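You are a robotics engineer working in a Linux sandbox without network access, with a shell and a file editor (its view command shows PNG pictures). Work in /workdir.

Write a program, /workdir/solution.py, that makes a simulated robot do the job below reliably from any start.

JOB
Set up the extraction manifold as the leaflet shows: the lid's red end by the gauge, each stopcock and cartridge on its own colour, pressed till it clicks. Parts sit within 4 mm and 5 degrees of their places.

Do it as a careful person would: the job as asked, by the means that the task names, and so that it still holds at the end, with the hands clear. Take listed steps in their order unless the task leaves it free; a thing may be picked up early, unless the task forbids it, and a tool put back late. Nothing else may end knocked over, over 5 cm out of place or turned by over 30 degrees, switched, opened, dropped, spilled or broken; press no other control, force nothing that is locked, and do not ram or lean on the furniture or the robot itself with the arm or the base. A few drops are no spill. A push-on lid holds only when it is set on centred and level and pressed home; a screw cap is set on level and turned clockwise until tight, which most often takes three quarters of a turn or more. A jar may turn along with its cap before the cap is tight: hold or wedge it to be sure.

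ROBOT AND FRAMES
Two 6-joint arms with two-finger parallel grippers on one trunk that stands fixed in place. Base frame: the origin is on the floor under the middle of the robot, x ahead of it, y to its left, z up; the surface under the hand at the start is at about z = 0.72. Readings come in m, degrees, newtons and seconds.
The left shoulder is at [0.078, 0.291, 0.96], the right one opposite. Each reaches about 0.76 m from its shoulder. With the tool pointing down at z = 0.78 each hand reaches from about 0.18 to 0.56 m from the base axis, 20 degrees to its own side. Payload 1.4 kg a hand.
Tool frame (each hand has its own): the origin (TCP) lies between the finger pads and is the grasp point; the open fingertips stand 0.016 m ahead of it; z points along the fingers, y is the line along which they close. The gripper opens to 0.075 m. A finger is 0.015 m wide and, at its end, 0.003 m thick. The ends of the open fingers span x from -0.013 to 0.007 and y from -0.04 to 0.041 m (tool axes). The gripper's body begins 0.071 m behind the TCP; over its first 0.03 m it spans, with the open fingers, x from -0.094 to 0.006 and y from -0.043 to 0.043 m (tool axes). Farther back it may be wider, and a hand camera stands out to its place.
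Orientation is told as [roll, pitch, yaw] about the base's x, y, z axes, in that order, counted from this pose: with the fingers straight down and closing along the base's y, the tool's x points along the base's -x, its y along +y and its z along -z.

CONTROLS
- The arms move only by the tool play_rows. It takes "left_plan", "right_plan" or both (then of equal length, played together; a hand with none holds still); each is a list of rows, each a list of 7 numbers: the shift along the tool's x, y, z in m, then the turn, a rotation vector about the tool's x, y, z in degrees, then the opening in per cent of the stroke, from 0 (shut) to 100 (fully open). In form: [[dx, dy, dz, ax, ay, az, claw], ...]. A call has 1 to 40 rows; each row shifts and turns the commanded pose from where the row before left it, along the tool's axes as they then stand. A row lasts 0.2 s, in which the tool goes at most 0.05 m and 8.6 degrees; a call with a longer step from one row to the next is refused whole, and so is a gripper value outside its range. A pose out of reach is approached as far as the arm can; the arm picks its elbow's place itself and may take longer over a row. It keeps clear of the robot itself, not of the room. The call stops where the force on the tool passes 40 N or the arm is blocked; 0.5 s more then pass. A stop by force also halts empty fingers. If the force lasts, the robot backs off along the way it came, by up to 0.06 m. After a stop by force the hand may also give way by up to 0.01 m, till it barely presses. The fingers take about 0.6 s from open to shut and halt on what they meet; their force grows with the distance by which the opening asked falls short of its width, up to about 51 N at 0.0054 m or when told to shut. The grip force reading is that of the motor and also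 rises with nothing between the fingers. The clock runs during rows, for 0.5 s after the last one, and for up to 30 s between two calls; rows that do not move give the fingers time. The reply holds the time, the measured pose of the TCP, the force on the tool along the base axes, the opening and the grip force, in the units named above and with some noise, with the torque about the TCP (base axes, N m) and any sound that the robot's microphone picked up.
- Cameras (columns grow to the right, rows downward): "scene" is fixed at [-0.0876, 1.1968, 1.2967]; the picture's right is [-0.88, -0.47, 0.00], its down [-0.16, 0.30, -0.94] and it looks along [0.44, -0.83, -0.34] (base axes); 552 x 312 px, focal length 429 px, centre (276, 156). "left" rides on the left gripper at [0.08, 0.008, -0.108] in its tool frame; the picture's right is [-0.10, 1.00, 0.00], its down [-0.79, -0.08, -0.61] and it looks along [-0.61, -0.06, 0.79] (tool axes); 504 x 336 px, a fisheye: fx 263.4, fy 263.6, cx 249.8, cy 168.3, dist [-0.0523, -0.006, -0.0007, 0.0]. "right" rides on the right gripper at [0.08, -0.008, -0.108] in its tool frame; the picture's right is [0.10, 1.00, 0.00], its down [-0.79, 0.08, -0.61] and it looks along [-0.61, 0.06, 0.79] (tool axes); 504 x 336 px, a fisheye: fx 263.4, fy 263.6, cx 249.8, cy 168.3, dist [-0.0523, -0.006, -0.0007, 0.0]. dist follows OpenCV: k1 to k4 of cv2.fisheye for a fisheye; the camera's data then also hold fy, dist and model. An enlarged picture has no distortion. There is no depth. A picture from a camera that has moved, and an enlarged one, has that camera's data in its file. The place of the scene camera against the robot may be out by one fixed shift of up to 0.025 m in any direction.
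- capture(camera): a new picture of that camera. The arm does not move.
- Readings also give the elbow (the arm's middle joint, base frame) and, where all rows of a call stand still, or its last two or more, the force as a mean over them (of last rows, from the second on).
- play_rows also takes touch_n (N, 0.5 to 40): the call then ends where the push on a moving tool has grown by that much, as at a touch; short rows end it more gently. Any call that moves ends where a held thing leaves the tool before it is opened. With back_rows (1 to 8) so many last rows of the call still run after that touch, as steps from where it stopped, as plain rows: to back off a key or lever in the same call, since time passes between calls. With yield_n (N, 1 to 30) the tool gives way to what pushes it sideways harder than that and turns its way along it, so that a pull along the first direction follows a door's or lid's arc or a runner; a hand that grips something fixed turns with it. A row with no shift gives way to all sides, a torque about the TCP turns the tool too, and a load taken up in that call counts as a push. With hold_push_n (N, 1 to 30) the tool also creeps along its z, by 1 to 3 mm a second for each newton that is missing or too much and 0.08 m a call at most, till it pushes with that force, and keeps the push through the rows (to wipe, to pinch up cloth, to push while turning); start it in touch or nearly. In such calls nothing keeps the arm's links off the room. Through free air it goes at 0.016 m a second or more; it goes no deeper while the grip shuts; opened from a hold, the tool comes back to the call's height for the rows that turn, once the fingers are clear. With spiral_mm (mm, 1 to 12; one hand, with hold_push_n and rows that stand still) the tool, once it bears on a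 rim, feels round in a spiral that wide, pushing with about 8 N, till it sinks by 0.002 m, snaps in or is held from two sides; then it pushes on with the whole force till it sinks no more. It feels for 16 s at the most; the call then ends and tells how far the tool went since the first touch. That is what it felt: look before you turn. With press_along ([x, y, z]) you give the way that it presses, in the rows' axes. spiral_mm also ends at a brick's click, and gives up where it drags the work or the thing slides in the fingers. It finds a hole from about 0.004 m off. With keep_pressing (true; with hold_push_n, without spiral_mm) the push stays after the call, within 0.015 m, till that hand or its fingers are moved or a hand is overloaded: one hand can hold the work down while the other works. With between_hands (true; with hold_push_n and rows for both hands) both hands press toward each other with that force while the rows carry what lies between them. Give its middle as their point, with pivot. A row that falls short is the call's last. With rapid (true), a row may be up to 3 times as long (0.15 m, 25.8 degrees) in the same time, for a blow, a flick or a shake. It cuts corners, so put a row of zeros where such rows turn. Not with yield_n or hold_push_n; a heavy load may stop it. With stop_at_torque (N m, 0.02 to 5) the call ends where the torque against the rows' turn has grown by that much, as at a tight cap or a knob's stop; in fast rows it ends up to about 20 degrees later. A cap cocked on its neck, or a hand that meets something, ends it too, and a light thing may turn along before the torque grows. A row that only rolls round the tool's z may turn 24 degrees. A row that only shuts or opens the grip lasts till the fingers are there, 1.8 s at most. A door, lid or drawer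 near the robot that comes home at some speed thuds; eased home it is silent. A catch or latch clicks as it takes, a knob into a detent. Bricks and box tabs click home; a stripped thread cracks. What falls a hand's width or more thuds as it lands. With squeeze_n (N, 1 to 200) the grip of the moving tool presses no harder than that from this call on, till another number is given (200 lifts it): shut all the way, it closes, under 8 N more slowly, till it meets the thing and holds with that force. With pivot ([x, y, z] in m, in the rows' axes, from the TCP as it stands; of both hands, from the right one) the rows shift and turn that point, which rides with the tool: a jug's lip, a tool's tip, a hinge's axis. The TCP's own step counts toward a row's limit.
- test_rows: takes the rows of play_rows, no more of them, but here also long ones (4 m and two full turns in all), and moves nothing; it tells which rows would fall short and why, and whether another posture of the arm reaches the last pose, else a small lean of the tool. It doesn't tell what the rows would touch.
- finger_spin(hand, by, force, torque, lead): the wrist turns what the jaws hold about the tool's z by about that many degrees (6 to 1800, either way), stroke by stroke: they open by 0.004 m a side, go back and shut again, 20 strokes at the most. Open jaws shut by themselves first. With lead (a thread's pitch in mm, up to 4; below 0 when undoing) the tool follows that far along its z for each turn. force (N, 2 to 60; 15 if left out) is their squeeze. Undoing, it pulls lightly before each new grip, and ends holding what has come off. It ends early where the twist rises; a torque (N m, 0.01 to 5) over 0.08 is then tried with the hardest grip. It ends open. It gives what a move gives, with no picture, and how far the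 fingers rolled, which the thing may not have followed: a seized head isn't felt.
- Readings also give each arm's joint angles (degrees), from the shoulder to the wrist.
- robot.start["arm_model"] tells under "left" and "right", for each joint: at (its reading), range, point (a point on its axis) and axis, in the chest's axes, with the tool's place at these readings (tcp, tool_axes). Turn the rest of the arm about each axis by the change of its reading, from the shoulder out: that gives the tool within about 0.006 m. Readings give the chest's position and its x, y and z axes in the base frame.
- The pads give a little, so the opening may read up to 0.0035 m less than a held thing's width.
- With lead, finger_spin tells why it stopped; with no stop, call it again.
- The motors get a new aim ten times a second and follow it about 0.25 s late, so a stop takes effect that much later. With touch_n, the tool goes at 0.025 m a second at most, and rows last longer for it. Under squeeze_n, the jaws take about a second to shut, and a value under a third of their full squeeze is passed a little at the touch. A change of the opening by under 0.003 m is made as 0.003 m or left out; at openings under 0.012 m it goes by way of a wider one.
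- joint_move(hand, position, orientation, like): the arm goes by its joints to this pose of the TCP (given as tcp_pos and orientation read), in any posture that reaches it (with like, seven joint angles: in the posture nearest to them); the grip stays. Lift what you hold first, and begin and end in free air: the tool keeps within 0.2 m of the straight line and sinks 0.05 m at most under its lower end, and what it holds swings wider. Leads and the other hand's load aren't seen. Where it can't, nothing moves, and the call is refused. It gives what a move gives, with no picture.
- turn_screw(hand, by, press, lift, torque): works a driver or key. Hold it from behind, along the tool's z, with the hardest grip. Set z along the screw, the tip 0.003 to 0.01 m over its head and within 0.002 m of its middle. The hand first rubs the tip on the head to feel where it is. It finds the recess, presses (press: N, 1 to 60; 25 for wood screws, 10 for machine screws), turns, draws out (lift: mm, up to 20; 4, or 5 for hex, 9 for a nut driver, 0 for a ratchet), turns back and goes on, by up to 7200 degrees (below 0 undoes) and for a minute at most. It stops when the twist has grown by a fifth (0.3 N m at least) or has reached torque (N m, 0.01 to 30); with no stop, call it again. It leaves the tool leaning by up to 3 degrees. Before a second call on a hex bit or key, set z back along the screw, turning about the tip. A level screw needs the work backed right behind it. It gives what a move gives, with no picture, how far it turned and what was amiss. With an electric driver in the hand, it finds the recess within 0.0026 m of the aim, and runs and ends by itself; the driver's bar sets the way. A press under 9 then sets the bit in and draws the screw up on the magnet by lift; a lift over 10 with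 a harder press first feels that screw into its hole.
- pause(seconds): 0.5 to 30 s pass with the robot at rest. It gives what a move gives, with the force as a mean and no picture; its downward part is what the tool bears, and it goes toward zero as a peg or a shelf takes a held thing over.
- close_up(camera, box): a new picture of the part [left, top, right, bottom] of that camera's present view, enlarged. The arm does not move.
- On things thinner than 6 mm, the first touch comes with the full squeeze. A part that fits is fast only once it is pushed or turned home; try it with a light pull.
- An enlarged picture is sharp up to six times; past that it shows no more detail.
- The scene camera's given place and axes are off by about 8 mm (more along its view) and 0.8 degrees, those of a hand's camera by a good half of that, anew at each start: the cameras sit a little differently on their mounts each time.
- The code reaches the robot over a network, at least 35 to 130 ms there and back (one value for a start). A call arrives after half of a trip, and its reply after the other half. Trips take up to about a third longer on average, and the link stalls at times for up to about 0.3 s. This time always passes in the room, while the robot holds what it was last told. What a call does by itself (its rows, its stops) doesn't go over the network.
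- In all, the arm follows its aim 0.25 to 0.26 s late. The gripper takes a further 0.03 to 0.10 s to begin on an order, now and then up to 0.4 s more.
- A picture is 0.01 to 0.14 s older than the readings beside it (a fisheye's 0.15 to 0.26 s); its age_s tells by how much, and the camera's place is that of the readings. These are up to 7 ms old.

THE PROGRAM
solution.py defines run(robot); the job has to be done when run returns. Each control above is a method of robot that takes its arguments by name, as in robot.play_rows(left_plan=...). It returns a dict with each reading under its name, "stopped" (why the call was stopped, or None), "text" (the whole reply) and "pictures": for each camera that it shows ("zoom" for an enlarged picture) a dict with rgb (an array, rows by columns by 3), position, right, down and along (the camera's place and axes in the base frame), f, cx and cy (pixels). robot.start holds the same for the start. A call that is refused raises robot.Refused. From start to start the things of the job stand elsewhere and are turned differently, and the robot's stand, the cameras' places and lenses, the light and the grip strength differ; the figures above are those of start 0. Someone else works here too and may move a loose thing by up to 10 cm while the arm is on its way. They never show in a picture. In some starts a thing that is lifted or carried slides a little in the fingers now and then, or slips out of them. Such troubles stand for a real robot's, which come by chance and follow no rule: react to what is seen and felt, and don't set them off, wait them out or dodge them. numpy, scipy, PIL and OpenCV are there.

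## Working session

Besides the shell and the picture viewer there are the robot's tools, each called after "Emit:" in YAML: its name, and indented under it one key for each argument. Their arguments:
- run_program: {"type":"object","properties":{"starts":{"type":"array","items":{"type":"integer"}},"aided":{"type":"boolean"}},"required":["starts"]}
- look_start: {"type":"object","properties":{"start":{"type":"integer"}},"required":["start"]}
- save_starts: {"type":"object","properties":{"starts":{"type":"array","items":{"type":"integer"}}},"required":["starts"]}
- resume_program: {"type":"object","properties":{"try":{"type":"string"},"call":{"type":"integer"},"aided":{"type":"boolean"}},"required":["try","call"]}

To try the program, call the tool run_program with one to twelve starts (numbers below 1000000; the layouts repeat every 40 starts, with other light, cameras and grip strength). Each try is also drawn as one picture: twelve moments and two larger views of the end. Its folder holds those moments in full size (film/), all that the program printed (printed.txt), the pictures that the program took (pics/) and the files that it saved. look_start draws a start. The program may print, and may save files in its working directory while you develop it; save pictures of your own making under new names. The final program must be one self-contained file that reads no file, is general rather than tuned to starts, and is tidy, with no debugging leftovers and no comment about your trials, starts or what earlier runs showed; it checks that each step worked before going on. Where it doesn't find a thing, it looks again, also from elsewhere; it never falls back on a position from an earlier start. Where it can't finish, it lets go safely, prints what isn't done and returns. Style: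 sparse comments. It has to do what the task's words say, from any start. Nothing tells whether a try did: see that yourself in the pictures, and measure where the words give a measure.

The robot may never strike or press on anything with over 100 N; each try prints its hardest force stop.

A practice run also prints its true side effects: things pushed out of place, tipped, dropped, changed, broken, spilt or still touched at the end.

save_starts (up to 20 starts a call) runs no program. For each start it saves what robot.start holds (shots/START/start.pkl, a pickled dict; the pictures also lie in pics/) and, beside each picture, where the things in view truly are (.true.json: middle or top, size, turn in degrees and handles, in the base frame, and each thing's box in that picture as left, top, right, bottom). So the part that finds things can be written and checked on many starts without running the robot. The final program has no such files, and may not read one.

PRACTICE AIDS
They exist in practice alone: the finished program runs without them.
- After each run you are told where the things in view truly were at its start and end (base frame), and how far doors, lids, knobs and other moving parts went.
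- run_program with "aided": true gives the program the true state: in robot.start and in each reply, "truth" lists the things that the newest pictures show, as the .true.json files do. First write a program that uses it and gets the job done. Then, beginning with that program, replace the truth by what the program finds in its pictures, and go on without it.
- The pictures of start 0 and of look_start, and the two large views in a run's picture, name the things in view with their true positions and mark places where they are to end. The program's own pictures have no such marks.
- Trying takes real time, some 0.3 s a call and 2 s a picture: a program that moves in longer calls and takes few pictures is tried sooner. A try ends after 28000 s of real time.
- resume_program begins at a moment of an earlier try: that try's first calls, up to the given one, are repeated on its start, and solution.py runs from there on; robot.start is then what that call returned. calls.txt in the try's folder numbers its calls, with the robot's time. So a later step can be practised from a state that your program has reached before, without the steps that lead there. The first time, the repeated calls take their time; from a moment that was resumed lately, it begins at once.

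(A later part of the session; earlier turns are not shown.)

View /workdir/v/a.png

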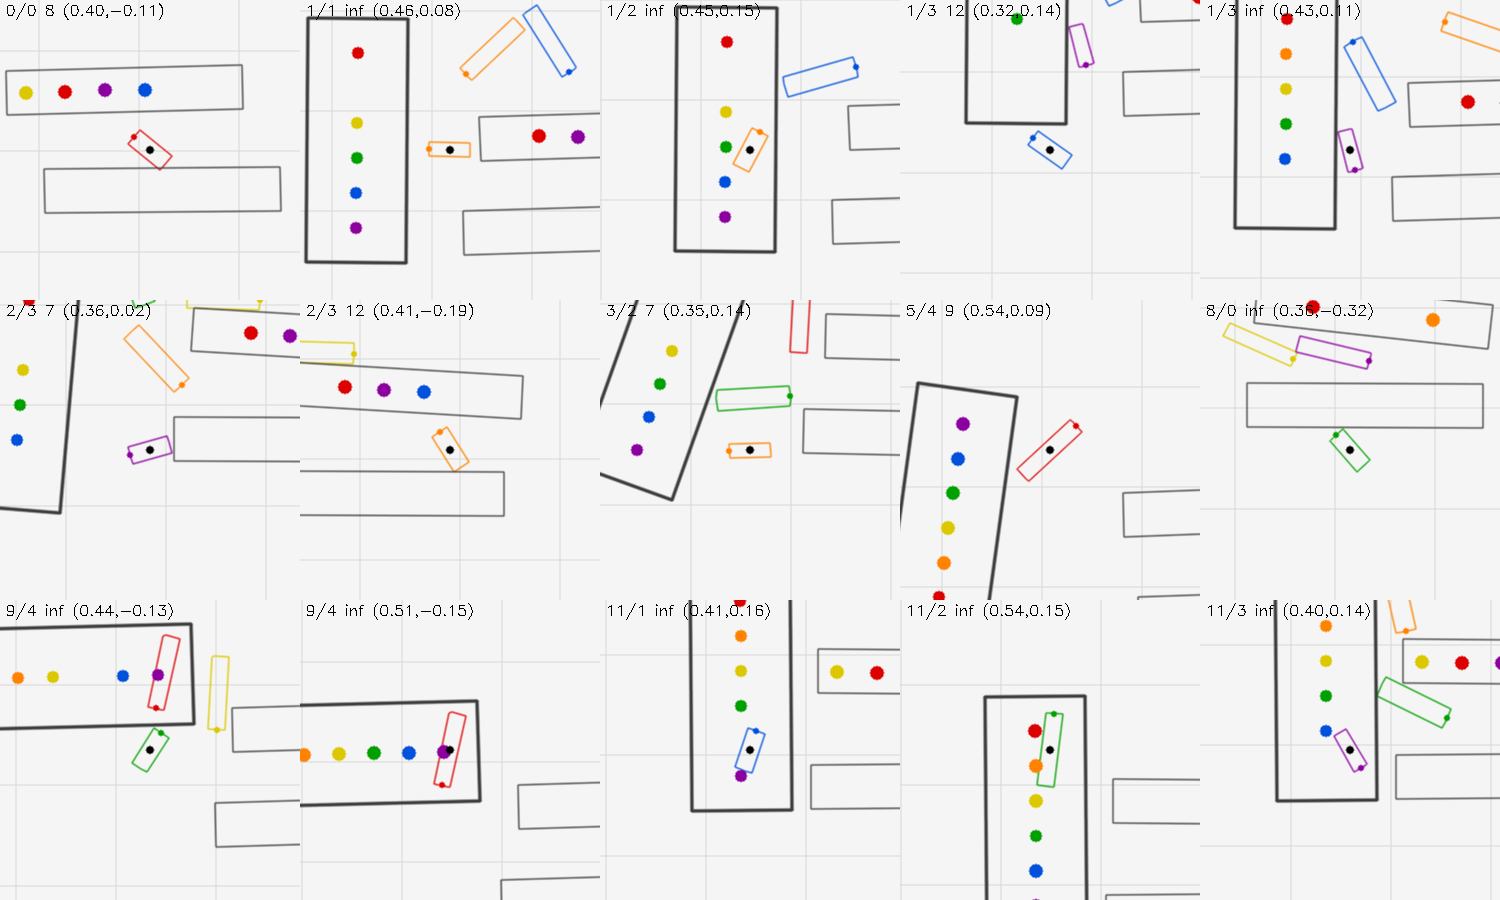

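```bash
cd /workdir && cat src/10_base.py src/20_arm.py
```

```text
"""Sets up the extraction manifold: carrier, vials, lid, stopcocks, cartridges."""
import math
import os
from contextlib import suppress
from copy import copy
from dataclasses import dataclass, field, replace
from functools import cache, cached_property
from itertools import combinations, product

os.environ.setdefault("OPENBLAS_NUM_THREADS", "1")

import cv2
import numpy as np

cv2.setNumThreads(1)

DEG = math.pi / 180
EX, EY, EZ = np.eye(3)
TABLE = 0.72
SIDES = {"left": 1, "right": -1}


class Failed(Exception):
    """A step did not work out."""


# ---------------------------------------------------------------- geometry

def norm(v):
    return np.sqrt((np.asarray(v) ** 2).sum(-1))


def unit(v):
    return np.asarray(v) / (norm(v)[..., None] + 1e-12)


def cross(a, b):
    a, b = np.asarray(a), np.asarray(b)
    return np.stack([a[..., 1] * b[..., 2] - a[..., 2] * b[..., 1],
                     a[..., 2] * b[..., 0] - a[..., 0] * b[..., 2],
                     a[..., 0] * b[..., 1] - a[..., 1] * b[..., 0]], -1)


def skew(v):
    return cross(np.eye(3), np.asarray(v)[..., None, :])


def wrap(angle):
    return (angle + math.pi) % (2 * math.pi) - math.pi


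def turn(axis, angle):
    """Rotation about axis 0, 1 or 2; the angle may be an array."""
    i, j = (axis + 1) % 3, (axis + 2) % 3
    R = np.zeros(np.shape(angle) + (3, 3))
    R[..., axis, axis] = 1
    R[..., i, i] = R[..., j, j] = np.cos(angle)
    R[..., j, i] = np.sin(angle)
    R[..., i, j] = -R[..., j, i]
    return R


def rot(vector):
    K, angle = skew(vector), norm(vector)[..., None, None] / math.pi
    return np.eye(3) + np.sinc(angle) * K + np.sinc(angle / 2) ** 2 / 2 * K @ K


def rotvec(R):
    v = np.array([R[2, 1] - R[1, 2], R[0, 2] - R[2, 0], R[1, 0] - R[0, 1]]) / 2
    sine, cosine = norm(v), (np.trace(R) - 1) / 2
    if sine < 1e-4 and cosine < 0:
        return cv2.Rodrigues(np.ascontiguousarray(R))[0].ravel()
    return v * (math.atan2(sine, cosine) / (sine + 1e-15))


def pose(R=None, p=(0, 0, 0)):
    R, p = np.eye(3) if R is None else R, np.asarray(p, float)
    T = np.zeros(np.broadcast_shapes(R.shape[:-2], p.shape[:-1]) + (4, 4))
    T[..., :3, :3], T[..., :3, 3], T[..., 3, 3] = R, p, 1
    return T


def flat(x, y, z, yaw):
    return pose(turn(2, yaw), (x, y, z))


def inv(T):
    R = np.swapaxes(T[..., :3, :3], -1, -2)
    return pose(R, -(R @ T[..., :3, 3:])[..., 0])


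def apply(T, points):
    return np.asarray(points) @ T[:3, :3].T + T[:3, 3]


def shifted(T, shift):
    return pose(T[..., :3, :3], T[..., :3, 3] + shift)


def turned(T, vector, about):
    R = rot(vector)
    return pose(R @ T[:3, :3], about + R @ (T[:3, 3] - about))


def motion(twist, about):
    """The rigid motion with this shift of a point and this turn round it."""
    R = rot(twist[..., 3:])
    return pose(R, about + twist[..., :3] - R @ about)


def twist_of(change, about):
    return np.r_[apply(change, about) - about, rotvec(change[:3, :3])]


def yaw_of(T):
    return math.atan2(T[1, 0], T[0, 0])


def heading(angle):
    return np.array([math.cos(angle), math.sin(angle), 0.0])


def frame_along(z, x_hint):
    z = unit(z)
    x = unit(x_hint - z * (z @ x_hint))
    return np.stack([x, cross(z, x), z], 1)


# -------------------------------------------------------------- kinematics

DOWN = np.diag([-1.0, 1.0, -1.0])
WRIST_TO_TCP = np.array([0.044, 0.0, 0.16626])
UPPER_ARM, FOREARM, WRIST_LINK = 0.26412, (-0.0601, 0.24503), 0.07422
LOW = np.array([-148, -88, 2, -88, 2, -118]) * DEG
HIGH = np.array([173, 118, 175, 88, 178, 118]) * DEG
STIFFNESS = np.array([80, 80, 80, 10, 10, 10.0])
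# A finger's outline in the tool's x and z, with its thickness there.
FINGER = [(0.0055, 0.016, 0.002), (-0.009, 0.016, 0.002), (0.006, -0.012, 0.0065), (-0.032, -0.012, 0.0065),
          (0.006, -0.052, 0.022), (-0.064, -0.052, 0.022)]
LINK_MASS = np.array([1.4, 1.0, 0.45, 0.4, 0.7])


def shoulder(side):
    return np.array([0.06, 0.3 * SIDES[side], 0.96])


def chain(side, q):
    """Joint origins, joint axes and tool pose; q may be a stack of postures."""
    s, q = SIDES[side], np.asarray(q)
    R1 = turn(2, -s * q[..., 0])
    R2, R3, R4 = (R1 @ turn(1, q[..., 1:k].sum(-1)) for k in (2, 3, 4))
    R6 = R4 @ turn(0, -s * (q[..., 4] - math.pi / 2)) @ turn(2, -s * q[..., 5])
    p1 = shoulder(side) + 0 * R1[..., 0]
    p2 = p1 + 0.0199 * R1[..., 0]
    p3 = p2 + UPPER_ARM * R2[..., 2]
    p4 = p3 + FOREARM[0] * R3[..., 0] + FOREARM[1] * R3[..., 2]
    p5 = p4 + WRIST_LINK * R4[..., 2]
    origins = np.stack([p1, p2, p3, p4, p5, p5], -2)
    axes = np.stack([-s * R1[..., 2], R1[..., 1], R1[..., 1], R1[..., 1],
                     -s * R4[..., 0], -s * R6[..., 2]], -2)
    return origins, axes, pose(R6, p5 + R6 @ WRIST_TO_TCP)


def fk(side, q):
    return chain(side, q)[2]


def ik(side, T):
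    """Joint angles for tool poses, and their slack (rad) to limits and singular postures."""
    s, R = SIDES[side], T[..., :3, :3]
    w = T[..., :3, 3] - R @ WRIST_TO_TCP - shoulder(side)
    azimuth = np.arctan2(w[..., 1], w[..., 0])
    L = turn(2, -azimuth) @ R
    lean = -np.arcsin(np.clip(L[..., 1, 2], -1, 1))
    pitch = np.arctan2(L[..., 0, 2], L[..., 2, 2]) % (2 * math.pi)
    M = turn(0, -lean) @ turn(1, -pitch) @ L
    r = np.hypot(w[..., 0], w[..., 1]) - 0.0199 - WRIST_LINK * np.sin(pitch)
    z = w[..., 2] - WRIST_LINK * np.cos(pitch)
    fore = math.hypot(*FOREARM)
    c = (r * r + z * z - UPPER_ARM ** 2 - fore ** 2) / (2 * UPPER_ARM * fore)
    bend = np.arccos(np.clip(c, -1, 1))
    q2 = np.arctan2(r, z) - np.arctan2(fore * np.sin(bend), UPPER_ARM + fore * np.cos(bend))
    q3 = bend + math.atan2(-FOREARM[0], FOREARM[1])
    q = np.stack([-s * azimuth, q2, q3, pitch - q2 - q3, math.pi / 2 - s * lean,
                  -s * np.arctan2(M[..., 1, 0], M[..., 0, 0])], -1)
    slack = np.minimum(np.minimum(q - LOW, HIGH - q).min(-1), 72 * DEG - abs(lean))
    return q, np.minimum(slack, (bend - 12 * DEG) / 2 - np.maximum(c - 1, 0))


def jacobian(side, q, point=(0, 0, 0)):
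    """Rows: velocity of a point given in the tool frame, then angular velocity."""
    origins, axes, T = chain(side, q)
    point = T[..., :3, 3] + T[..., :3, :3] @ point
    return np.swapaxes(np.concatenate([cross(axes, point[..., None, :] - origins), axes], -1), -1, -2)


def gravity_torque(side, q):
    origins, axes, T = chain(side, q)
    wrist, ahead = origins[..., 4, :], T[..., :3, 2]
    centres = np.stack([(origins[..., k, :] + origins[..., k + 1, :]) / 2 for k in (1, 2, 3)]
                       + [wrist + 0.02 * ahead, wrist + 0.075 * ahead + 0.005 * T[..., :3, 0]], -2)
    borne = LINK_MASS * (np.arange(1, 6) >= np.arange(6)[:, None])
    lever = borne @ centres - borne.sum(1)[:, None] * origins
    return (cross(lever, -9.81 * EZ) * axes).sum(-1)


# ------------------------------------------------------------------ the arms

SAG = np.array([0, 0.05, 0.07, 0.2, 0.3, 0]) * DEG
LASH = np.array([0.12, 0.05, 0.03, 0.07, 0.1, 0.16]) * DEG
LOADED_LASH = np.array([0, 0.04, 0.0, 0.13, 0.08, 0.07]) * DEG
DRAG = np.array([0.3, 0.3, 0.4, 0.55, 0.72, 0.52]) * DEG
DRAG_PER_NM = np.array([0, 0.11, 0.11, 0.45, 0.3, 0]) * DEG
# How far a nudge of each joint tends to go wrong: going on, and turning back.
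SCATTER = np.array([[0.06, 0.2, 0.2, 0.06, 0.06, 0.07], [0.2, 0.35, 0.35, 0.14, 0.14, 0.15]]) * DEG
NUDGES = [list(joints) for count in range(1, 6) for joints in combinations((0, 2, 3, 4, 5), count)]
STROKE = 0.075
LEAN = turned(np.eye(4), (0, -1.1 * DEG, 0), np.array([0.28, 0, TABLE]))


def read_pose(reply, side):
    roll, pitch, yaw = np.array(reply[side + "_orientation"]) * DEG
    return pose(turn(2, yaw) @ turn(1, pitch) @ turn(0, roll) @ DOWN, reply[side + "_tcp_pos"])


class Arm:
    """One soft arm. Callers deal in true poses; offsets, sag and friction are made up for here."""

    def __init__(self, robot, side):
        self.robot, self.side = robot, side
        self.offset, self.base, self.bias = np.zeros(6), LEAN, np.zeros(3)
        self.claw, self.way = 100.0, np.zeros(6)
        self.held, self.grasp, self.width, self.weight, self.clicked = None, np.eye(4), 0.0, 0.0, False
        # Lag of each joint behind its command: (drag + drag per N m * load) * way + bias.
        self.lag = np.stack([DRAG, DRAG_PER_NM, np.zeros(6)], 1)
        self.lag_cov = np.array([np.diag([0.25 * DEG, 0.3 * k + 1e-6, 0.3 * DEG]) ** 2 for k in DRAG_PER_NM])
        self.read(robot.start)
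        self.other, self.adrift = None, True
        self.aim, self.aim_pose = self.motor, read_pose(robot.start, side)
        picture = robot.start["pictures"][side]
        self.mount = inv(read_pose(robot.start, side)) @ picture_pose(picture)
        self.lens, self.cast = Lens(picture), np.ones(3, np.float32)

    # -- where it is

    def read(self, reply):
        self.reply, side = reply, self.side
        q = np.array(reply[side + "_joint angles"])[[0, 1, 3, 4, 5, 6]] * DEG
        J = jacobian(side, q)[:3]
        miss = np.array(reply[side + "_tcp_pos"]) - fk(side, q)[:3, 3]
        self.motor = q + J.T @ np.linalg.solve(J @ J.T + 0.05 * np.eye(3), miss)
        self.gap = reply[side + "_finger_gap"]
        self.clicked |= "snap" in reply["text"] or "click" in reply["text"]
        self.correct(0)

    def correct(self, shift):
        """Takes note that hereabouts the tool is off by this much."""
        self.base, self.bias = shifted(self.base, shift), self.bias + shift
        if self.held:
            self.held.pose = self.tool @ inv(self.grasp)

    def anchor(self):
        """At the start and after a stop the command isn't known exactly, so it is set anew."""
        self.aim = self.motor + self.lead(self.motor, 0 * self.way)
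        self.aim_pose = fk(self.side, self.aim)
        R = self.aim_pose[:3, :3] @ DOWN
        angles = np.arctan2((R[2, 1], -R[2, 0], R[1, 0]), (R[2, 2], norm(R[:2, 0]), R[0, 0])) / DEG
        with suppress(self.robot.Refused):
            self.read(self.robot.joint_move(hand=self.side, position=self.aim_pose[:3, 3].tolist(), orientation=angles.tolist(),
                                            like=list(self.reply[self.side + "_joint angles"])))
            self.adrift = bool(self.reply["stopped"])
        note("anchored", self.side, not self.adrift, (self.aim - self.motor) / DEG)

    def wind(self, q, way):
        """How far the links stand from the motors."""
        torque = gravity_torque(self.side, q)
        return self.offset + SAG * torque + LOADED_LASH * np.tanh(torque / 0.05) - LASH * way

    @property
    def q(self):
        return self.motor + self.wind(self.motor, self.way)

    @property
    def tool(self):
        return self.fk(self.q)

    def fk(self, q):
        return self.base @ fk(self.side, q)

    def ik(self, T):
        return ik(self.side, inv(self.base) @ T)

    def jacobian(self, q, point):
        return np.kron(np.eye(2), self.base[:3, :3]) @ jacobian(self.side, q, point)

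    # -- what it holds

    def hold(self, thing, place):
        self.held, thing.pose, self.grasp = thing, place, inv(place) @ self.tool

    @property
    def tip(self):
        """The held thing's lower end in the tool frame."""
        return inv(self.grasp)[:3, 3]

    @property
    def emptied(self):
        return self.claw == 0 and self.gap < max(self.width - 0.005, 0.0012)

    def tool_for(self, station, height):
        return shifted(station.pose, height * EZ) @ self.grasp

    def set_gap(self, gap):
        self.claw = float(np.clip(100 * gap / STROKE, 0, 100))

    def grip(self, gap, rows):
        self.set_gap(gap)
        self.send([self.aim] * rows)

    # -- friction

    def _lag_terms(self, q, way):
        load = abs(gravity_torque(self.side, q))
        return np.stack([way, way * load, np.ones_like(load)], -1)

    def lead(self, q, way):
        """How far the command must lie beyond the motors to move them this way."""
        borne = self.weight * self.jacobian(q, self.tip)[..., 2, :] / STIFFNESS if self.weight else 0
        return (self._lag_terms(q, way) * self.lag).sum(-1) + borne

    def command(self, q, way):
        return q - self.wind(q, way) + self.lead(q, way)

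    @property
    def stray(self):
        """How the present lag differs from the expected one."""
        return self.aim - self.motor - self.lead(self.motor, self.way)

    def learn(self, before):
        moved = (self.motor - before) * self.way > 0.3 * DEG
        terms, miss = self._lag_terms(self.motor, self.way), self.stray
        for j in np.flatnonzero(moved & (abs(miss) < 1.2 * DEG) & (not self.weight)):
            self.lag_cov[j][2, 2] += (0.03 * DEG) ** 2
            spread = self.lag_cov[j] @ terms[j]
            gain = spread / (terms[j] @ spread + (0.2 * DEG) ** 2)
            self.lag[j] += gain * miss[j]
            self.lag_cov[j] -= np.outer(gain, spread)

    def aims_for(self, path):
        """Commands that make the links follow these joint angles; joints that needn't move are eased."""
        path, ways = np.array(path), []
        here, way = self.q, self.way.copy()
        for k, q in enumerate(path):
            soon = path[min(k + 2, len(path) - 1)] - here
            way = np.where(abs(soon) > 0.1 * DEG, np.sign(soon), way)
            here = np.where((q - here) * way > 0, q, here)
            ways.append(way)
        still = (abs(path - self.q) <= 0.1 * DEG).all(0)
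        eased = (self.aim + self.motor + self.lead(self.motor, 0 * way)) / 2
        self.way = way
        return np.where(still, eased, self.command(path, np.array(ways)))

    # -- moving

    def rows(self, aims):
        """Rows of play_rows that lead through these commanded joint angles."""
        rows, ahead = [], [np.clip(aim, LOW + [0, 0, 14 * DEG, 0, 0, 0], HIGH) for aim in aims]
        while ahead:
            T = fk(self.side, ahead[0])
            step = inv(self.aim_pose) @ T
            shift, spin = step[:3, 3], rotvec(step[:3, :3]) / DEG
            if norm(shift) > 0.049 or norm(spin) > 8.5:
                ahead.insert(0, (self.aim + ahead[0]) / 2)
            else:
                rows.append([*shift.tolist(), *spin.tolist(), self.claw])
                self.aim, self.aim_pose = ahead.pop(0), T
        return rows

    def send(self, aims):
        note_aims(self, aims)
        return play({self: self.rows(aims)})

    def follow(self, path, free=True):
        before = self.motor
        stopped = self.send(self.aims_for([*path, path[-1]]))
        if free and not stopped:
            self.learn(before)
        return stopped

    def joint_path(self, goal, start, pace):
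        T = fk(self.side, np.linspace(start, goal, 9))
        steps = inv(T[:-1]) @ T[1:]
        need = max(norm(steps[:, :3, 3]).max() / 0.04, max(norm(rotvec(s[:3, :3])) for s in steps) / (7 * DEG))
        return list(np.linspace(start, goal, int(8 * need / pace) + 2)[1:])

    def glide(self, goal, step=0.01, free=True):
        """Moves the tool along a straight line."""
        start = self.tool
        twist = twist_of(goal @ inv(start), start[:3, 3])
        count = int(max(norm(twist[:3]) / step, norm(twist[3:]) / (4 * DEG))) + 1
        poses = motion(np.linspace(0, 1, count + 1)[1:, None] * twist, start[:3, 3]) @ start
        return self.follow(self.ik(poses)[0], free)

    def rise(self, height, step=0.008, free=False):
        return self.glide(shifted(self.tool, height * EZ), step, free)

    def swung(self, q, point, height):
        """The posture in which the shoulder alone has brought a point of the tool to this height."""
        q = q.copy()
        for _ in range(3):
            q[1] += (height - apply(self.fk(q), point)[2]) / self.jacobian(q, point)[2, 1]
        return q

    def above(self, goal, point, height):
        return self.swung(self.ik(goal)[0], point, apply(goal, point)[2] + height)

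    def dip(self, point, height):
        """Moves the shoulder alone, so that the tool keeps to a known arc however the joint sticks."""
        count = int(abs(apply(self.tool, point)[2] - height) / 0.005) + 1
        return self.follow(np.linspace(self.q, self.swung(self.q, point, height), count + 1)[1:], False)

    def take_aim(self, goal, point, within, turn_within, tries=5):
        """Nudges as few joints as will do, till a dip would bring a point of the tool to its place in the goal.

        Returns how far the point has been moved."""
        start = apply(self.tool, point)
        scale = np.r_[within, within, 0.006, np.ones(3) * turn_within]
        for tried in range(tries + 1):
            q = self.swung(self.q, point, apply(goal, point)[2])
            T, J = self.fk(q), self.jacobian(q, point)
            miss = twist_of(goal @ inv(T), apply(T, point)) / scale
            effect = (J - np.outer(J[:, 1] * (1, 1, 0, 1, 1, 1), J[2] / J[2, 1])) / scale[:, None]
            least, change = miss @ miss, np.zeros(6)
            if tried == tries or norm(miss[:2]) < 1 and norm(miss[3:]) < 1.5:
                break
            for joints in NUDGES:
                step = np.zeros(6)
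                step[joints] = np.linalg.lstsq(effect[:, joints], miss, rcond=None)[0]
                scatter = np.where(step * self.way > 0, *SCATTER) * (step != 0) * norm(effect.T)
                cost = norm(effect @ step - miss) ** 2 + scatter @ scatter * (0.3 if tried < 2 else 1)
                if cost < least and abs(step).max() < 12 * DEG:
                    least, change = cost, step
            if not change.any():
                break
            note_nudge(self, miss * scale, change)
            self.nudge(change)
        note("aimed", tried, 1000 * (miss * scale)[:2], (miss * scale)[3:] / DEG)
        return norm(apply(self.tool, point) - start)

    def nudge(self, change):
        way = np.where(change == 0, self.way, np.sign(change))
        spare = np.where(way == self.way, np.clip(self.stray * way, -0.1 * DEG, 0.5 * DEG), 0) * way
        aim = np.where(change == 0, self.aim, self.command(self.q + change, way) + spare)
        self.way = way
        self.send([aim] * 2)

    def press(self, goal, push, at, rows=3):
        """Makes for a pose, with a push at a point of the tool that grows over the rows."""
        q = self.ik(goal)[0]
        self.way = np.where(abs(q - self.q) > 0.1 * DEG, np.sign(q - self.q), self.way)
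        aim = self.command(q, self.way) + push @ self.jacobian(q, at)[:3] / STIFFNESS
        return self.send([*np.linspace(self.aim, aim, rows + 1)[1:], aim])


def play(plans):
    """Plays the rows of one or both arms; tells why they were stopped, if they were."""
    one, length = next(iter(plans)), max(len(rows) for rows in plans.values())
    for first in range(0, length, 40):
        count = min(40, length - first)
        reply = one.robot.play_rows(**{arm.side + "_plan": (rows[first:] + [[0] * 6 + [arm.claw]] * count)[:count]
                                       for arm, rows in plans.items()})
        for arm in one, one.other:
            arm.read(reply)
            arm.adrift |= bool(reply["stopped"])
        note_reply(reply, plans)
        for arm in one, one.other:
            if arm.adrift and (reply["stopped"] or first + count == length):
                arm.anchor()
        for arm in plans:
            if arm.held and arm.emptied:
                raise Failed(f"the {arm.held.kind} left the fingers")
        if reply["stopped"]:
            return reply["stopped"]
    return None
```

```bash
cd /workdir && cat src/36_models.py src/40_fit.py src/60_space.py
```

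```text
def row(pitch):
    return (np.arange(6) - 2.5) * pitch


def rack(height, hole):
    return Shape(box(GREY, 236, 44, 0, height), *(disc(DARK, hole, height, x) for x in row(40)))


def luer(paint):
    return tube(paint, 1.3, 0, 1.9, 2.35), tube(paint, 2.35, 1.9, 9)


# A part's z runs up from its tip. The gauge is at the tank's -x end, and so is the lid's red spot.
GAUGE = np.array([-92.5, -65, 58])
FITTINGS = stub(DARK, 16.5, 14, 1, GAUGE), stub(BRASS, 4.5, 20, 0, (-132, 0, 49))
SHAPES = {
    "tank": Shape(box(GLASS, 242.5, 99.5, 3, 115.5), *FITTINGS,
                  *(tube(DARK, 7.8, 0, 3, x=x, y=y) for x in (-104.5, 104.5) for y in (-35, 35))),
    "carrier": Shape(box(WHITE, 228, 84, 0, 4), box(WHITE, 220, 32, 4, 12.5), box(WHITE, 220, 32, 55, 67),
                     *(box(WHITE, 7, 32, 12.5, 55, x) for x in (-106.5, 106.5)),
                     *(disc(UNKNOWN, 8.45, z, x) for x in row(35) for z in (12.5, 67))),
    "lid": Shape(box(WHITE, 232, 88, 0, 8.8), box(WHITE, 243.5, 99.6, 8.8, 15), box(WHITE, 216, 28, 15, 32),
                 *(disc(paint, radius, 32, x, layer) for colour, x in enumerate(row(35))
                   for paint, radius, layer in ((colour, 11, 1), (WHITE, 3.9, 2), (DARK, 2.3, 3)))),
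    "vial rack": rack(32, 8.8), "stopcock rack": rack(18, 2.7), "cartridge rack": rack(32, 7.7),
    "vial": Shape(tube(GLOSS, 7.8, 0, 74), tube(WHITE, 7.8, 74, 82), tube(AMBER, 7.8, 82, 92),
                  disc(UNKNOWN, 7.82, 92), disc(DARK, 6.7, 92, layer=2)),
    "stopcock": Shape(*luer(OWN), tube(OWN, 6.47, 9, 41), disc(OWN, 3.7, 41),
                      stub(WHITE, 4, 5.5, 1, (0, -6.75, 20)), box(WHITE, 3.3, 2.4, 13.2, 26.7, y=-10.7)),
    "cartridge": Shape(*luer(WHITE), tube(WHITE, 4, 9, 12, 7.5), tube(WHITE, 7.5, 12, 35), tube(OWN, 7.5, 35, 63),
                       tube(WHITE, 7.5, 63, 71), tube(WHITE, 10.5, 71, 73), disc(UNKNOWN, 5.9, 73)),
}
HULLS = {kind: shape.solids[~shape.solids.mark] for kind, shape in SHAPES.items()} | {
    "tank": Solids.join([*FITTINGS, *(box(GLASS, 244, 5, 0, 118, y=y) for y in (-47.5, 47.5)),
                         *(box(GLASS, 5, 100, 0, 118, x) for x in (-119.5, 119.5))]),
    "vial": tube(AMBER, 8, 0, 92),
    "stopcock": Solids.join([tube(OWN, 2.4, 0, 9), tube(OWN, 6.5, 9, 41), box(WHITE, 4, 6, 13, 27, y=-9)]),
    "cartridge": Solids.join([tube(WHITE, 2.4, 0, 9), tube(WHITE, 7.5, 10, 71), tube(WHITE, 10.5, 71, 73)]),
}
EXTENT = {kind: np.array(size) / 1000 for kind, size in {
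    "tank": (244, 100, 118), "carrier": (228, 84, 67), "lid": (244, 100, 32),
    "vial rack": (236, 44, 32), "stopcock rack": (236, 44, 18), "cartridge rack": (236, 44, 32),
    "vial": (16, 16, 92), "stopcock": (13, 13, 41), "cartridge": (15, 15, 73)}.items()}
# The height of a part's tip in its rack.
SEAT = {"vial": 0.007, "stopcock": 0.009, "cartridge": 0.007}
SUNK = {kind: EXTENT[kind + " rack"][2] - seat for kind, seat in SEAT.items()}
# Of a part on its side: the middle of its colour, that point's height, and the slope of its axis.
LYING = {"vial": (0.04, 0.008, 0), "stopcock": (0.025, 0.0065, 0), "cartridge": (0.049, 0.0094, 2.9 * DEG)}
# ------------------------------------------------------- fitting shapes to pictures

DRAWS = np.random.default_rng(0).normal(size=(600, 6)) * (np.arange(600) > 5)[:, None]


@dataclass(eq=False)
class Thing:
    kind: str
    pose: np.ndarray
    colour: int = UNKNOWN
    host: "Thing" = None
    depth: float = 0.0
    lost: bool = False
    fast: bool = False

    def __str__(self):
        return self.kind if self.colour == UNKNOWN else f"{COLOURS[self.colour]} {self.kind}"

    @property
    def shape(self):
        return SHAPES[self.kind]

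    @property
    def solids(self):
        own = self.shape.solids
        return replace(own, pose=self.pose @ own.pose, paint=np.where(own.paint == OWN, self.colour, own.paint))

    @property
    def hull(self):
        return replace(HULLS[self.kind], pose=self.pose @ HULLS[self.kind].pose)

    @property
    def axis(self):
        return self.pose[:3, 2]

    @property
    def upright(self):
        return self.pose[2, 2] > 0.7

    @property
    def root(self):
        return self.host.root if self.host else self

    def at(self, z=0.0, x=0.0, y=0.0):
        return apply(self.pose, [x, y, z])

    @property
    def centre(self):
        return self.at(EXTENT[self.kind][2] / 2)

    @property
    def corners(self):
        return apply(self.pose, np.array(list(product((-0.5, 0.5), (-0.5, 0.5), (0, 1)))) * EXTENT[self.kind])

    def moved(self, change):
        return replace(self, pose=change @ self.pose)


def edge_strength(inner, outer, inside, outside, step):
    """From 0 to 1: how much two colours (hsv) and the step between them look like an edge between these paints."""
    suits = likeness(np.where(inner == GLASS, UNKNOWN, inner), inside) * likeness(outer, outside)
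    coloured = (inner >= 0) & (inner < WHITE) | (inner == GLASS) | (inner == BRASS)
    suits *= 1 - 0.9 * (coloured & (inner != outer)) * likeness(inner, outside)
    suits *= (inside[..., 2] < outside[..., 2]) | ~np.isin(inner, (DARK, AMBER, GLASS)) | np.isin(outer, (DARK, AMBER))
    return (0.03 + suits) * step ** 2 / (step ** 2 + 0.1 ** 2)


class Outline:
    """The edges of a thing that a view should show, and the steps in colour found across them."""

    def __init__(self, thing, view, others, reach=0.0):
        shape, own = thing.shape, thing.solids
        here, onward = shape.edges(apply(inv(thing.pose), view.eye))
        P = own.points(shape.k, here)
        pixels = view.project(P)
        along = view.project(own.points(shape.k, onward)) - pixels
        keep = np.flatnonzero((shape.lot < norm(along) / 5) & view.sees(pixels))
        keep = keep[in_sight(P[keep], view.eye, *view.other_arm)]
        P, pixels, k = P[keep], pixels[keep], shape.k[keep]
        normal = unit(along[keep] @ [[0, 1], [-1, 0]])

        scene = Solids.join([own] + [t.hull if t.kind == "tank" else t.solids for t in others])
        depth, hit, face = (a.reshape(2, -1) for a in scene.cast(view.eye, view.rays(np.r_[pixels - normal, pixels + normal])))
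        flip = (hit[1] == k) & (hit[0] != k)
        normal[flip] *= -1
        depth, hit, face = (np.where(flip, a[::-1], a) for a in (depth, hit, face))
        distance = norm(P - view.eye)
        shown = (hit[0] == k) & ((hit[1] != k) | (face[0] != face[1])) & (depth[1] > distance - 0.003 - 3 * distance / view.lens.f[0])
        paint = np.where((hit < 0) | (hit >= len(own)) & (scene.paint[hit] == GLASS), UNKNOWN, scene.paint[hit])
        alike = paint[0] == paint[1]
        shown &= ~alike | (((face[0] != face[1]) | own.mark[k] | (depth[1] > distance + 0.004)) & (paint[0] != GLASS))

        self.view, self.k, self.points = view, k[shown], P[shown]
        self.pixels, self.normal, self.paint = pixels[shown], normal[shown], paint[:, shown]
        self.scale = view.lens.f[0] / norm(thing.centre - view.eye)
        if reach and len(self):
            self._find_steps(int(np.clip(reach * self.scale, 3, 45)) + 3)

    def __len__(self):
        return len(self.k)

    def _find_steps(self, span):
        ticks = np.arange(-span, span + 1.0)
        line = self.pixels[:, None] + ticks[:, None] * self.normal[:, None]
        aside = self.normal[:, None] @ [[0, 1], [-1, 0]]
        rgb = sum(sample(self.view.balanced, line + s * aside) for s in (-1, 0, 1)) / 3
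        slope = norm(rgb[:, 2:] - rgb[:, :-2])
        before, peak, after = slope[:, :-2], slope[:, 1:-1], slope[:, 2:]
        hsv, seen = hsv_of(rgb), self.view.sees(line)
        tops = (peak > before) & (peak >= after) & seen[:, :-4] & seen[:, 4:]
        self.strength = tops * edge_strength(*self.paint[:, :, None], hsv[:, :-4], hsv[:, 4:], peak)
        self.places = ticks[2:-2] + np.clip((after - before) / (4 * peak - 2 * (after + before) + 1e-9), -0.5, 0.5)

    def misses(self, pixels, blur):
        """For the edge points at these pixels: how far off the likeliest step is, and its weight."""
        miss = self.places - ((pixels - self.pixels) * self.normal).sum(1)[:, None]
        score = self.strength / (1 + (miss / blur) ** 2) ** 2
        chosen = np.arange(len(self)), score.argmax(1)
        return miss[chosen], score[chosen]

    def scores(self, pixels=None):
        return self.misses(self.pixels if pixels is None else pixels, 2 + 0.00015 * self.scale)[1]

    def agreement(self, changes, blur):
        """For each rigid change of the thing, the summed strength of the blurred picture's steps under its edges."""
        few, width = slice(None, None, len(self) // 70 + 1), max(blur * self.scale, 1.2)
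        image = cv2.blur(self.view.balanced, (int(0.75 * width) * 2 + 1,) * 2)
        pixels = self.view.project(self.points[few] @ changes[:, :3, :3].transpose(0, 2, 1) + changes[:, None, :3, 3])
        inside, outside = (sample(image, pixels + side * width * self.normal[few]) for side in (-1, 1))
        strength = edge_strength(*self.paint[:, few], hsv_of(inside), hsv_of(outside), norm(outside - inside) * 0.7)
        return len(self) * (strength * self.view.sees(pixels)).mean(1)


def spread_matrix(shift, spin, frame=np.eye(3)):
    """The information in a guess of a pose that is good to these shifts and turns along the frame's axes."""
    B = np.kron(np.eye(2), frame)
    return B @ np.diag(np.r_[np.ones(3) * shift, np.ones(3) * spin] ** -2.0) @ B.T


def outlines_of(group, view, others, reach=0.0):
    outlines = [Outline(t, view, others + [u for u in group if u is not t], reach) for t in group]
    return [o for o in outlines if len(o)]


def likeliest(group, prior, views, others):
    """The rigid change of these things, among many drawn from the prior, that best lays their edges on those seen."""
    outlines = [o for view in views for o in outlines_of(group, view, others)]
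    spread, leaders = np.linalg.cholesky(np.linalg.inv(prior)), np.zeros((6, 6))
    for count, shrink, blur in (600, 1.2, 0.002), (240, 0.35, 0.0012), (120, 0.12, 0.0007):
        trials = np.tile(leaders, (count // 6, 1)) + shrink * DRAWS[:count]
        changes = motion(trials @ spread.T, group[0].centre)
        score = sum(o.agreement(changes, blur) for o in outlines) / (sum(map(len, outlines)) + 30) - 0.004 * norm(trials) ** 2
        leaders = trials[np.argsort(-score)[:6]]
    return changes[score.argmax()]


@dataclass
class Fit:
    thing: Thing
    change: np.ndarray
    scores: list
    views: list

    @property
    def quality(self):
        return sum(s.sum() for s in self.scores) / (sum(map(len, self.scores)) + 5)


STEADY, FIXED, LOOSE = (spread_matrix(*spread) for spread in ((0.0003, 0.001), (1e-6, 1e-6), (0.003, 0.012)))


def fit_all(groups, priors, views, others, reach, changes=None):
    """Moves rigid groups of things, and the cameras, till the things' edges lie on those in the views.

    The priors, and the changes to begin from, are those of the groups and then those of the views."""
    n, centres = len(groups), [group[0].centre for group in groups] + [view.eye for view in views]
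    changes = np.array(changes or [np.eye(4)] * len(centres))
    for near in reach, reach / 2.5, reach / 6:
        placed, begun, outlines = [[t.moved(c) for t in group] for group, c in zip(groups, changes)], inv(changes), []
        for k, i in product(range(n), range(n, len(centres))):
            rest = others + [t for group in placed if group is not placed[k] for t in group]
            outlines += [(k, i, o) for o in outlines_of(placed[k], views[i - n].moved(changes[i]), rest, 1.5 * near)]
        for blur in near * np.array([1, 0.8, 0.6, 0.45]):
            H, scores = np.zeros((6 * len(centres),) * 2), [[np.zeros(0) for _ in views] for _ in groups]
            g = -np.concatenate([prior @ twist_of(*at) for prior, *at in zip(priors, changes, centres)])
            pivots, now = [apply(*at) for at in zip(changes, centres)], [v.moved(c) for v, c in zip(views, changes[n:])]
            for k, prior in enumerate(priors):
                H[6 * k:6 * k + 6, 6 * k:6 * k + 6] = prior
            for k, i, o in outlines:
                view, P = now[i - n], apply(changes[k] @ begun[k], o.points)
                pixels = view.project(P)
                miss, score = o.misses(pixels, max(blur * o.scale, 1.2 + 0.0001 * o.scale))
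                scores[k][i - n] = np.r_[scores[k][i - n], o.scores(pixels)]
                move = np.einsum("ni,nij->nj", o.normal, view.lens.slope(view.local(P))) @ view.pose[:3, :3].T
                J = np.hstack([move, cross(P - pivots[k], move), -move, cross(pivots[i] - P, move)])
                weight = score / (0.6 + 0.0001 * o.scale) ** 2 / (1 + len(P) / 60)
                both = np.r_[6 * k:6 * k + 6, 6 * i:6 * i + 6]
                H[np.ix_(both, both)] += J.T @ (J * weight[:, None])
                g[both] += J.T @ (miss * weight)
            changes = np.array([motion(*step) for step in zip(np.linalg.solve(H, g).reshape(-1, 6), pivots)]) @ changes
    return [Fit(group[0].moved(change), change, s, now) for group, change, s in zip(groups, changes, scores)]


def fit(group, prior, views, others, reach, start=np.eye(4)):
    """The last view is taken to be right, unless there are many."""
    plays = [STEADY] * (len(views) - 1) + [STEADY if len(views) > 3 else FIXED]
    return fit_all([group], [prior] + plays, views, others, reach, [start] + [np.eye(4)] * len(views))[0]


def best(fits):
    return max(fits, key=lambda found: found.quality, default=None)


def locate(group, prior, views, others):
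    """The better of two fits: from where the things are thought to be, and from the likeliest place round there."""
    found = fit(group, prior, views, others, 0.003)
    if found.quality < 0.75:
        found = best([found, fit(group, prior, views, others, 0.002, likeliest(group, prior, views, others))])
    return found


def best_roll(stopcock, views, others):
    """The stopcock turned about its axis to where its handle shows, or at least isn't missed."""
    def worth(step):
        outlines = [o for v in views for o in outlines_of([replace(stopcock, pose=stopcock.pose @ flat(0, 0, 0, step))], v, others, 0.001)]
        return sum((o.misses(o.pixels, 2 + 0.0005 * o.scale)[1] - 0.35)[(o.paint == WHITE).any(0)].sum() for o in outlines) - abs(step)
    return replace(stopcock, pose=stopcock.pose @ flat(0, 0, 0, max(np.arange(-180, 180, 15) * DEG, key=worth)))


def pinpoint(group, prior, views, others):
    """Like locate, with any turn of a stopcock about its axis."""
    found = locate(group, prior, views, others)
    if group[0].kind == "stopcock":
        found = fit([best_roll(found.thing, views, others)], prior, views, others, 0.002)
    return found
# ---------------------------------------------------------------- keeping clear

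def finger_back(z):
    return np.interp(-z, (-0.016, 0.037, 0.052), (-0.009, -0.052, -0.094))


def under_finger(points, margin=0.0):
    """Whether points in the tool frame lie within a finger's outline."""
    x, z = points[..., 0], points[..., 2]
    return (z < 0.016 + margin) & (x < 0.006 + margin) & (x > finger_back(z) - 1.3 * margin)


def hand_spheres():
    """Spheres that cover the shut hand, with a margin that grows away from the tips: x, y, z, radius, jaw."""
    spheres = []
    for z, count in (0.015, 3), (0.011, 3), (0.006, 4), (0, 4), (-0.008, 4), (-0.018, 4), (-0.03, 4), (-0.044, 4):
        r = np.interp(-z, (-0.015, 0.012, 0.052), (0.001, 0.0033, 0.011))
        spheres += [(x, jaw * r, z, 1.4 * r - 0.0004, jaw) for x in np.linspace(finger_back(z) + r, 0.006 - r, count) for jaw in (1, -1)]
    spheres += [(x, y, -0.068, 0.022, 0) for x in (-0.08, -0.056, -0.032, -0.008) for y in (-0.028, 0, 0.028)]
    spheres += [(-0.044, 0, z, 0.04, 0) for z in (-0.105, -0.135)]
    return np.array(spheres + [(0.02, 0, -0.118, 0.015, 0), (0.045, 0, -0.118, 0.015, 0), (0.08, 0, -0.112, 0.032, 0)])


HAND = hand_spheres()
LINKS = np.array([(0, 0, 1, 0.048), (0, 1, 0, 0.048), (0.25, 0.75, 0, 0.045), (0.5, 0.5, 0, 0.045), (0.8, 0.2, 0, 0.05)])
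BODY = Solids.join([box(DARK, 260, 760, 0, 1000, -10), box(DARK, 352, 870, 795, 852), box(DARK, 200, 300, 0, 1500, -60)])


def arm_spheres(arm, q, gap, load=np.zeros((0, 4))):
    """Centres and radii of spheres that cover the arm and its load, for a stack of postures."""
    origins, _, T = chain(arm.side, q)
    local = np.r_[HAND[:, :3], load[:, :3]] + np.r_[HAND[:, 4], 0 * load[:, 3]][:, None] * EY * np.reshape(gap, (-1, 1, 1)) / 2
    centres = np.concatenate([local @ T[:, :3, :3].transpose(0, 2, 1) + T[:, None, :3, 3], LINKS[:, :3] @ origins[:, 2:5]], 1)
    return apply(arm.base, centres), np.r_[HAND[:, 3], load[:, 3], LINKS[:, 3]]


def load_spheres(thing, grasp):
    """Spheres that cover a held thing, in the tool frame."""
    length, width, height = EXTENT[thing.kind]
    if thing.kind in LYING:
        points = [(0, 0, z, width / 2 + 0.002) for z in np.arange(width / 2, height, 0.01)]
    else:
        points = [(x, y, 0.012, 0.014) for x in np.linspace(-1, 1, 11) * (length / 2 - 0.01) for y in np.array([-1, 0, 1]) * (width / 2 - 0.01)]
    points = np.array(points)
    return np.c_[apply(inv(grasp), points[:, :3]), points[:, 3]]


def load_of(arm):
    return load_spheres(arm.held, arm.grasp) if arm.held else np.zeros((0, 4))


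def arm_solids(arm, q):
    """An arm in this posture as something to be kept well away from."""
    centres, radii = arm_spheres(arm, q[None], arm.gap)
    big = radii > 0.03
    return [solid(DARK, arm.fk(q) @ pose(None, (-0.04, 0, -0.035)), (65, 70, 60), False)] + [
        tube(DARK, r, z - r, z + r, x=x, y=y) for (x, y, z), r in zip(1000 * centres[0, big], 1000 * radii[big] + 20)]


def self_slack(arm, q):
    """How far the hand's camera stays from its own forearm."""
    origins, _, T = chain(arm.side, q)
    camera = T[..., :3, 3] + T[..., :3, :3] @ HAND[-1, :3]
    return norm(LINKS[1:, :3] @ origins[..., 2:5, :] - camera[..., None, :]).min(-1) - 0.08


def reachable(arm, T):
    """Joint angles for tool poses, and a slack that is negative where they can't be used."""
    q, slack = arm.ik(T)
    return q, np.minimum(slack - 3 * DEG, 5 * self_slack(arm, q))


def posts_under(points):
    """Columns that stand in for whatever these landmarks are on."""
    tops = {}
    for x, y, z in 1000 * points:
        cell = round(x / 30), round(y / 30)
        tops[cell] = max(z, tops.get(cell, 0))
    return [tube(DARK, 24, 700, z + 10, x=30 * i, y=30 * j) for (i, j), z in tops.items()]


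class Space:
    def __init__(self, groups):
        self.solids = Solids.join(groups)

    def clearance(self, centres, radii, cap=0.02):
        """For each set of spheres, the least distance to a solid, up to the cap."""
        P = centres.reshape(-1, 3).astype(np.float32)
        r = np.tile(radii, len(centres)).astype(np.float32)
        low, high = (P - r[:, None] - cap).T.copy(), (P + r[:, None] + cap).T.copy()
        gaps = np.full(len(P), cap, np.float32)
        for T, size, rounded in zip(self.solids.pose, self.solids.size, self.solids.round):
            size = np.array([size[:2].max(), size[:2].max(), size[2]]) if rounded else size
            least, most = T[:3, 3] - abs(T[:3, :3]) @ size, T[:3, 3] + abs(T[:3, :3]) @ size
            near = np.flatnonzero((low[2] < most[2]) & (low[0] < most[0]) & (high[0] > least[0]) & (low[1] < most[1]) & (high[1] > least[1]))
            if len(near):
                local = (P[near] - T[:3, 3]) @ T[:3, :3]
                out = np.c_[norm(local[:, :2]), abs(local[:, 2])] - size[1:] if rounded else abs(local) - size
                gaps[near] = np.minimum(gaps[near], norm(np.maximum(out, 0)) + np.minimum(out.max(1), 0) - r[near])
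        return gaps.reshape(len(centres), -1).min(1)


def headroom(centres, radii):
    return (centres[..., 2] - radii).min(-1) - TABLE


def raised(arm, q):
    """This posture, and others that hold the hand higher."""
    T = arm.fk(q)
    inward = unit((shoulder(arm.side) - T[:3, 3]) * (1, 1, 0))
    shifts = np.array([h * (EZ + r * inward) for h in (0.03, 0.06, 0.1, 0.15, 0.2) for r in (0, 0.7)])
    above, slack = reachable(arm, shifted(T, shifts))
    swung = q - np.outer((7, 14, 22, 32), (0, DEG, 0, 0, 0, 0))
    return np.r_[[q], above[(slack > 0) & (abs(above - q).max(1) < 1)], swung]


def span(a, b):
    """Roughly the farthest that any part of the arm goes between two postures."""
    return norm((b - a) * (0.55, 0.5, 0.4, 0.25, 0.2, 0.15))


def clear_path(arm, goal, space, gap, load):
    """Postures to pass on the way to the goal, clear of what is known and above what may have been moved."""
    def measure(q):
        centres, radii = arm_spheres(arm, q, gap, load)
        height = headroom(centres, radii)
        return np.minimum(space.clearance(centres, radii, 0.03), height), height, arm.fk(q)[:, :3, 3]

    def shortfall(a, b):
        q = np.linspace(a, b, int(span(a, b) / 0.02) + 2)
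        room, height, tcp = measure(q)
        away = tcp[:, None] - end_tcp
        wanted = np.minimum((end_room - 0.003 + 0.15 * norm(away)).min(1), 0.025)
        high = np.minimum((end_height - 0.01 + 1.5 * np.maximum(norm(away[..., :2]) - 0.04, 0)).min(1), 0.135)
        return max((wanted - room).max(), 0.1 * (high - height).max(), -self_slack(arm, q).min(), 0)

    start = arm.q
    end_room, end_height, end_tcp = measure(np.array([start, goal]))
    ups = [(q, shortfall(start, q)) for q in raised(arm, start)]
    downs = [(q, shortfall(goal, q)) for q in raised(arm, goal)]
    ways = sorted(((span(start, a) + span(a, b) + span(b, goal) + 100 * max(up, down), a, b, max(up, down))
                   for (a, up), (b, down) in product(ups, downs)), key=lambda way: way[0])
    least, path = 0.012, None
    for _, a, b, short in ways:
        if short < least:
            short = max(short, shortfall(a, b))
            if short < least:
                least, path = short - 0.001, [a, b, goal]
    if path is None:
        raise Failed("no free way for the arm")
    return path


def vantages(arm, point):
    """Postures from which the hand's camera sees a point well clear of the fingers, and the camera's places."""
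    azimuth, elevation, roll, away = np.array(list(product(
        np.arange(0, 360, 15) * DEG, np.array([15, 25, 35, 50, 65, 80]) * DEG, np.arange(0, 360, 30) * DEG, (0.2, 0.27, 0.35, 0.45)))).T
    R = turn(2, azimuth) @ turn(1, math.pi / 2 + elevation) @ turn(2, roll)
    eyes = point - away[:, None] * R[:, :, 2]
    q, slack = reachable(arm, pose(R @ turn(0, -17 * DEG), eyes) @ inv(arm.mount))
    return q[slack > 0], eyes[slack > 0]


def in_sight(eyes, point, centres, radii):
    """Whether the lines from the eyes to the point pass all these spheres."""
    way = eyes - point
    t = np.clip((centres - point) @ way.T / (way ** 2).sum(1), 0, 1)
    return (norm(point + t[..., None] * way - centres[:, None]) > radii[:, None]).all(0)
```

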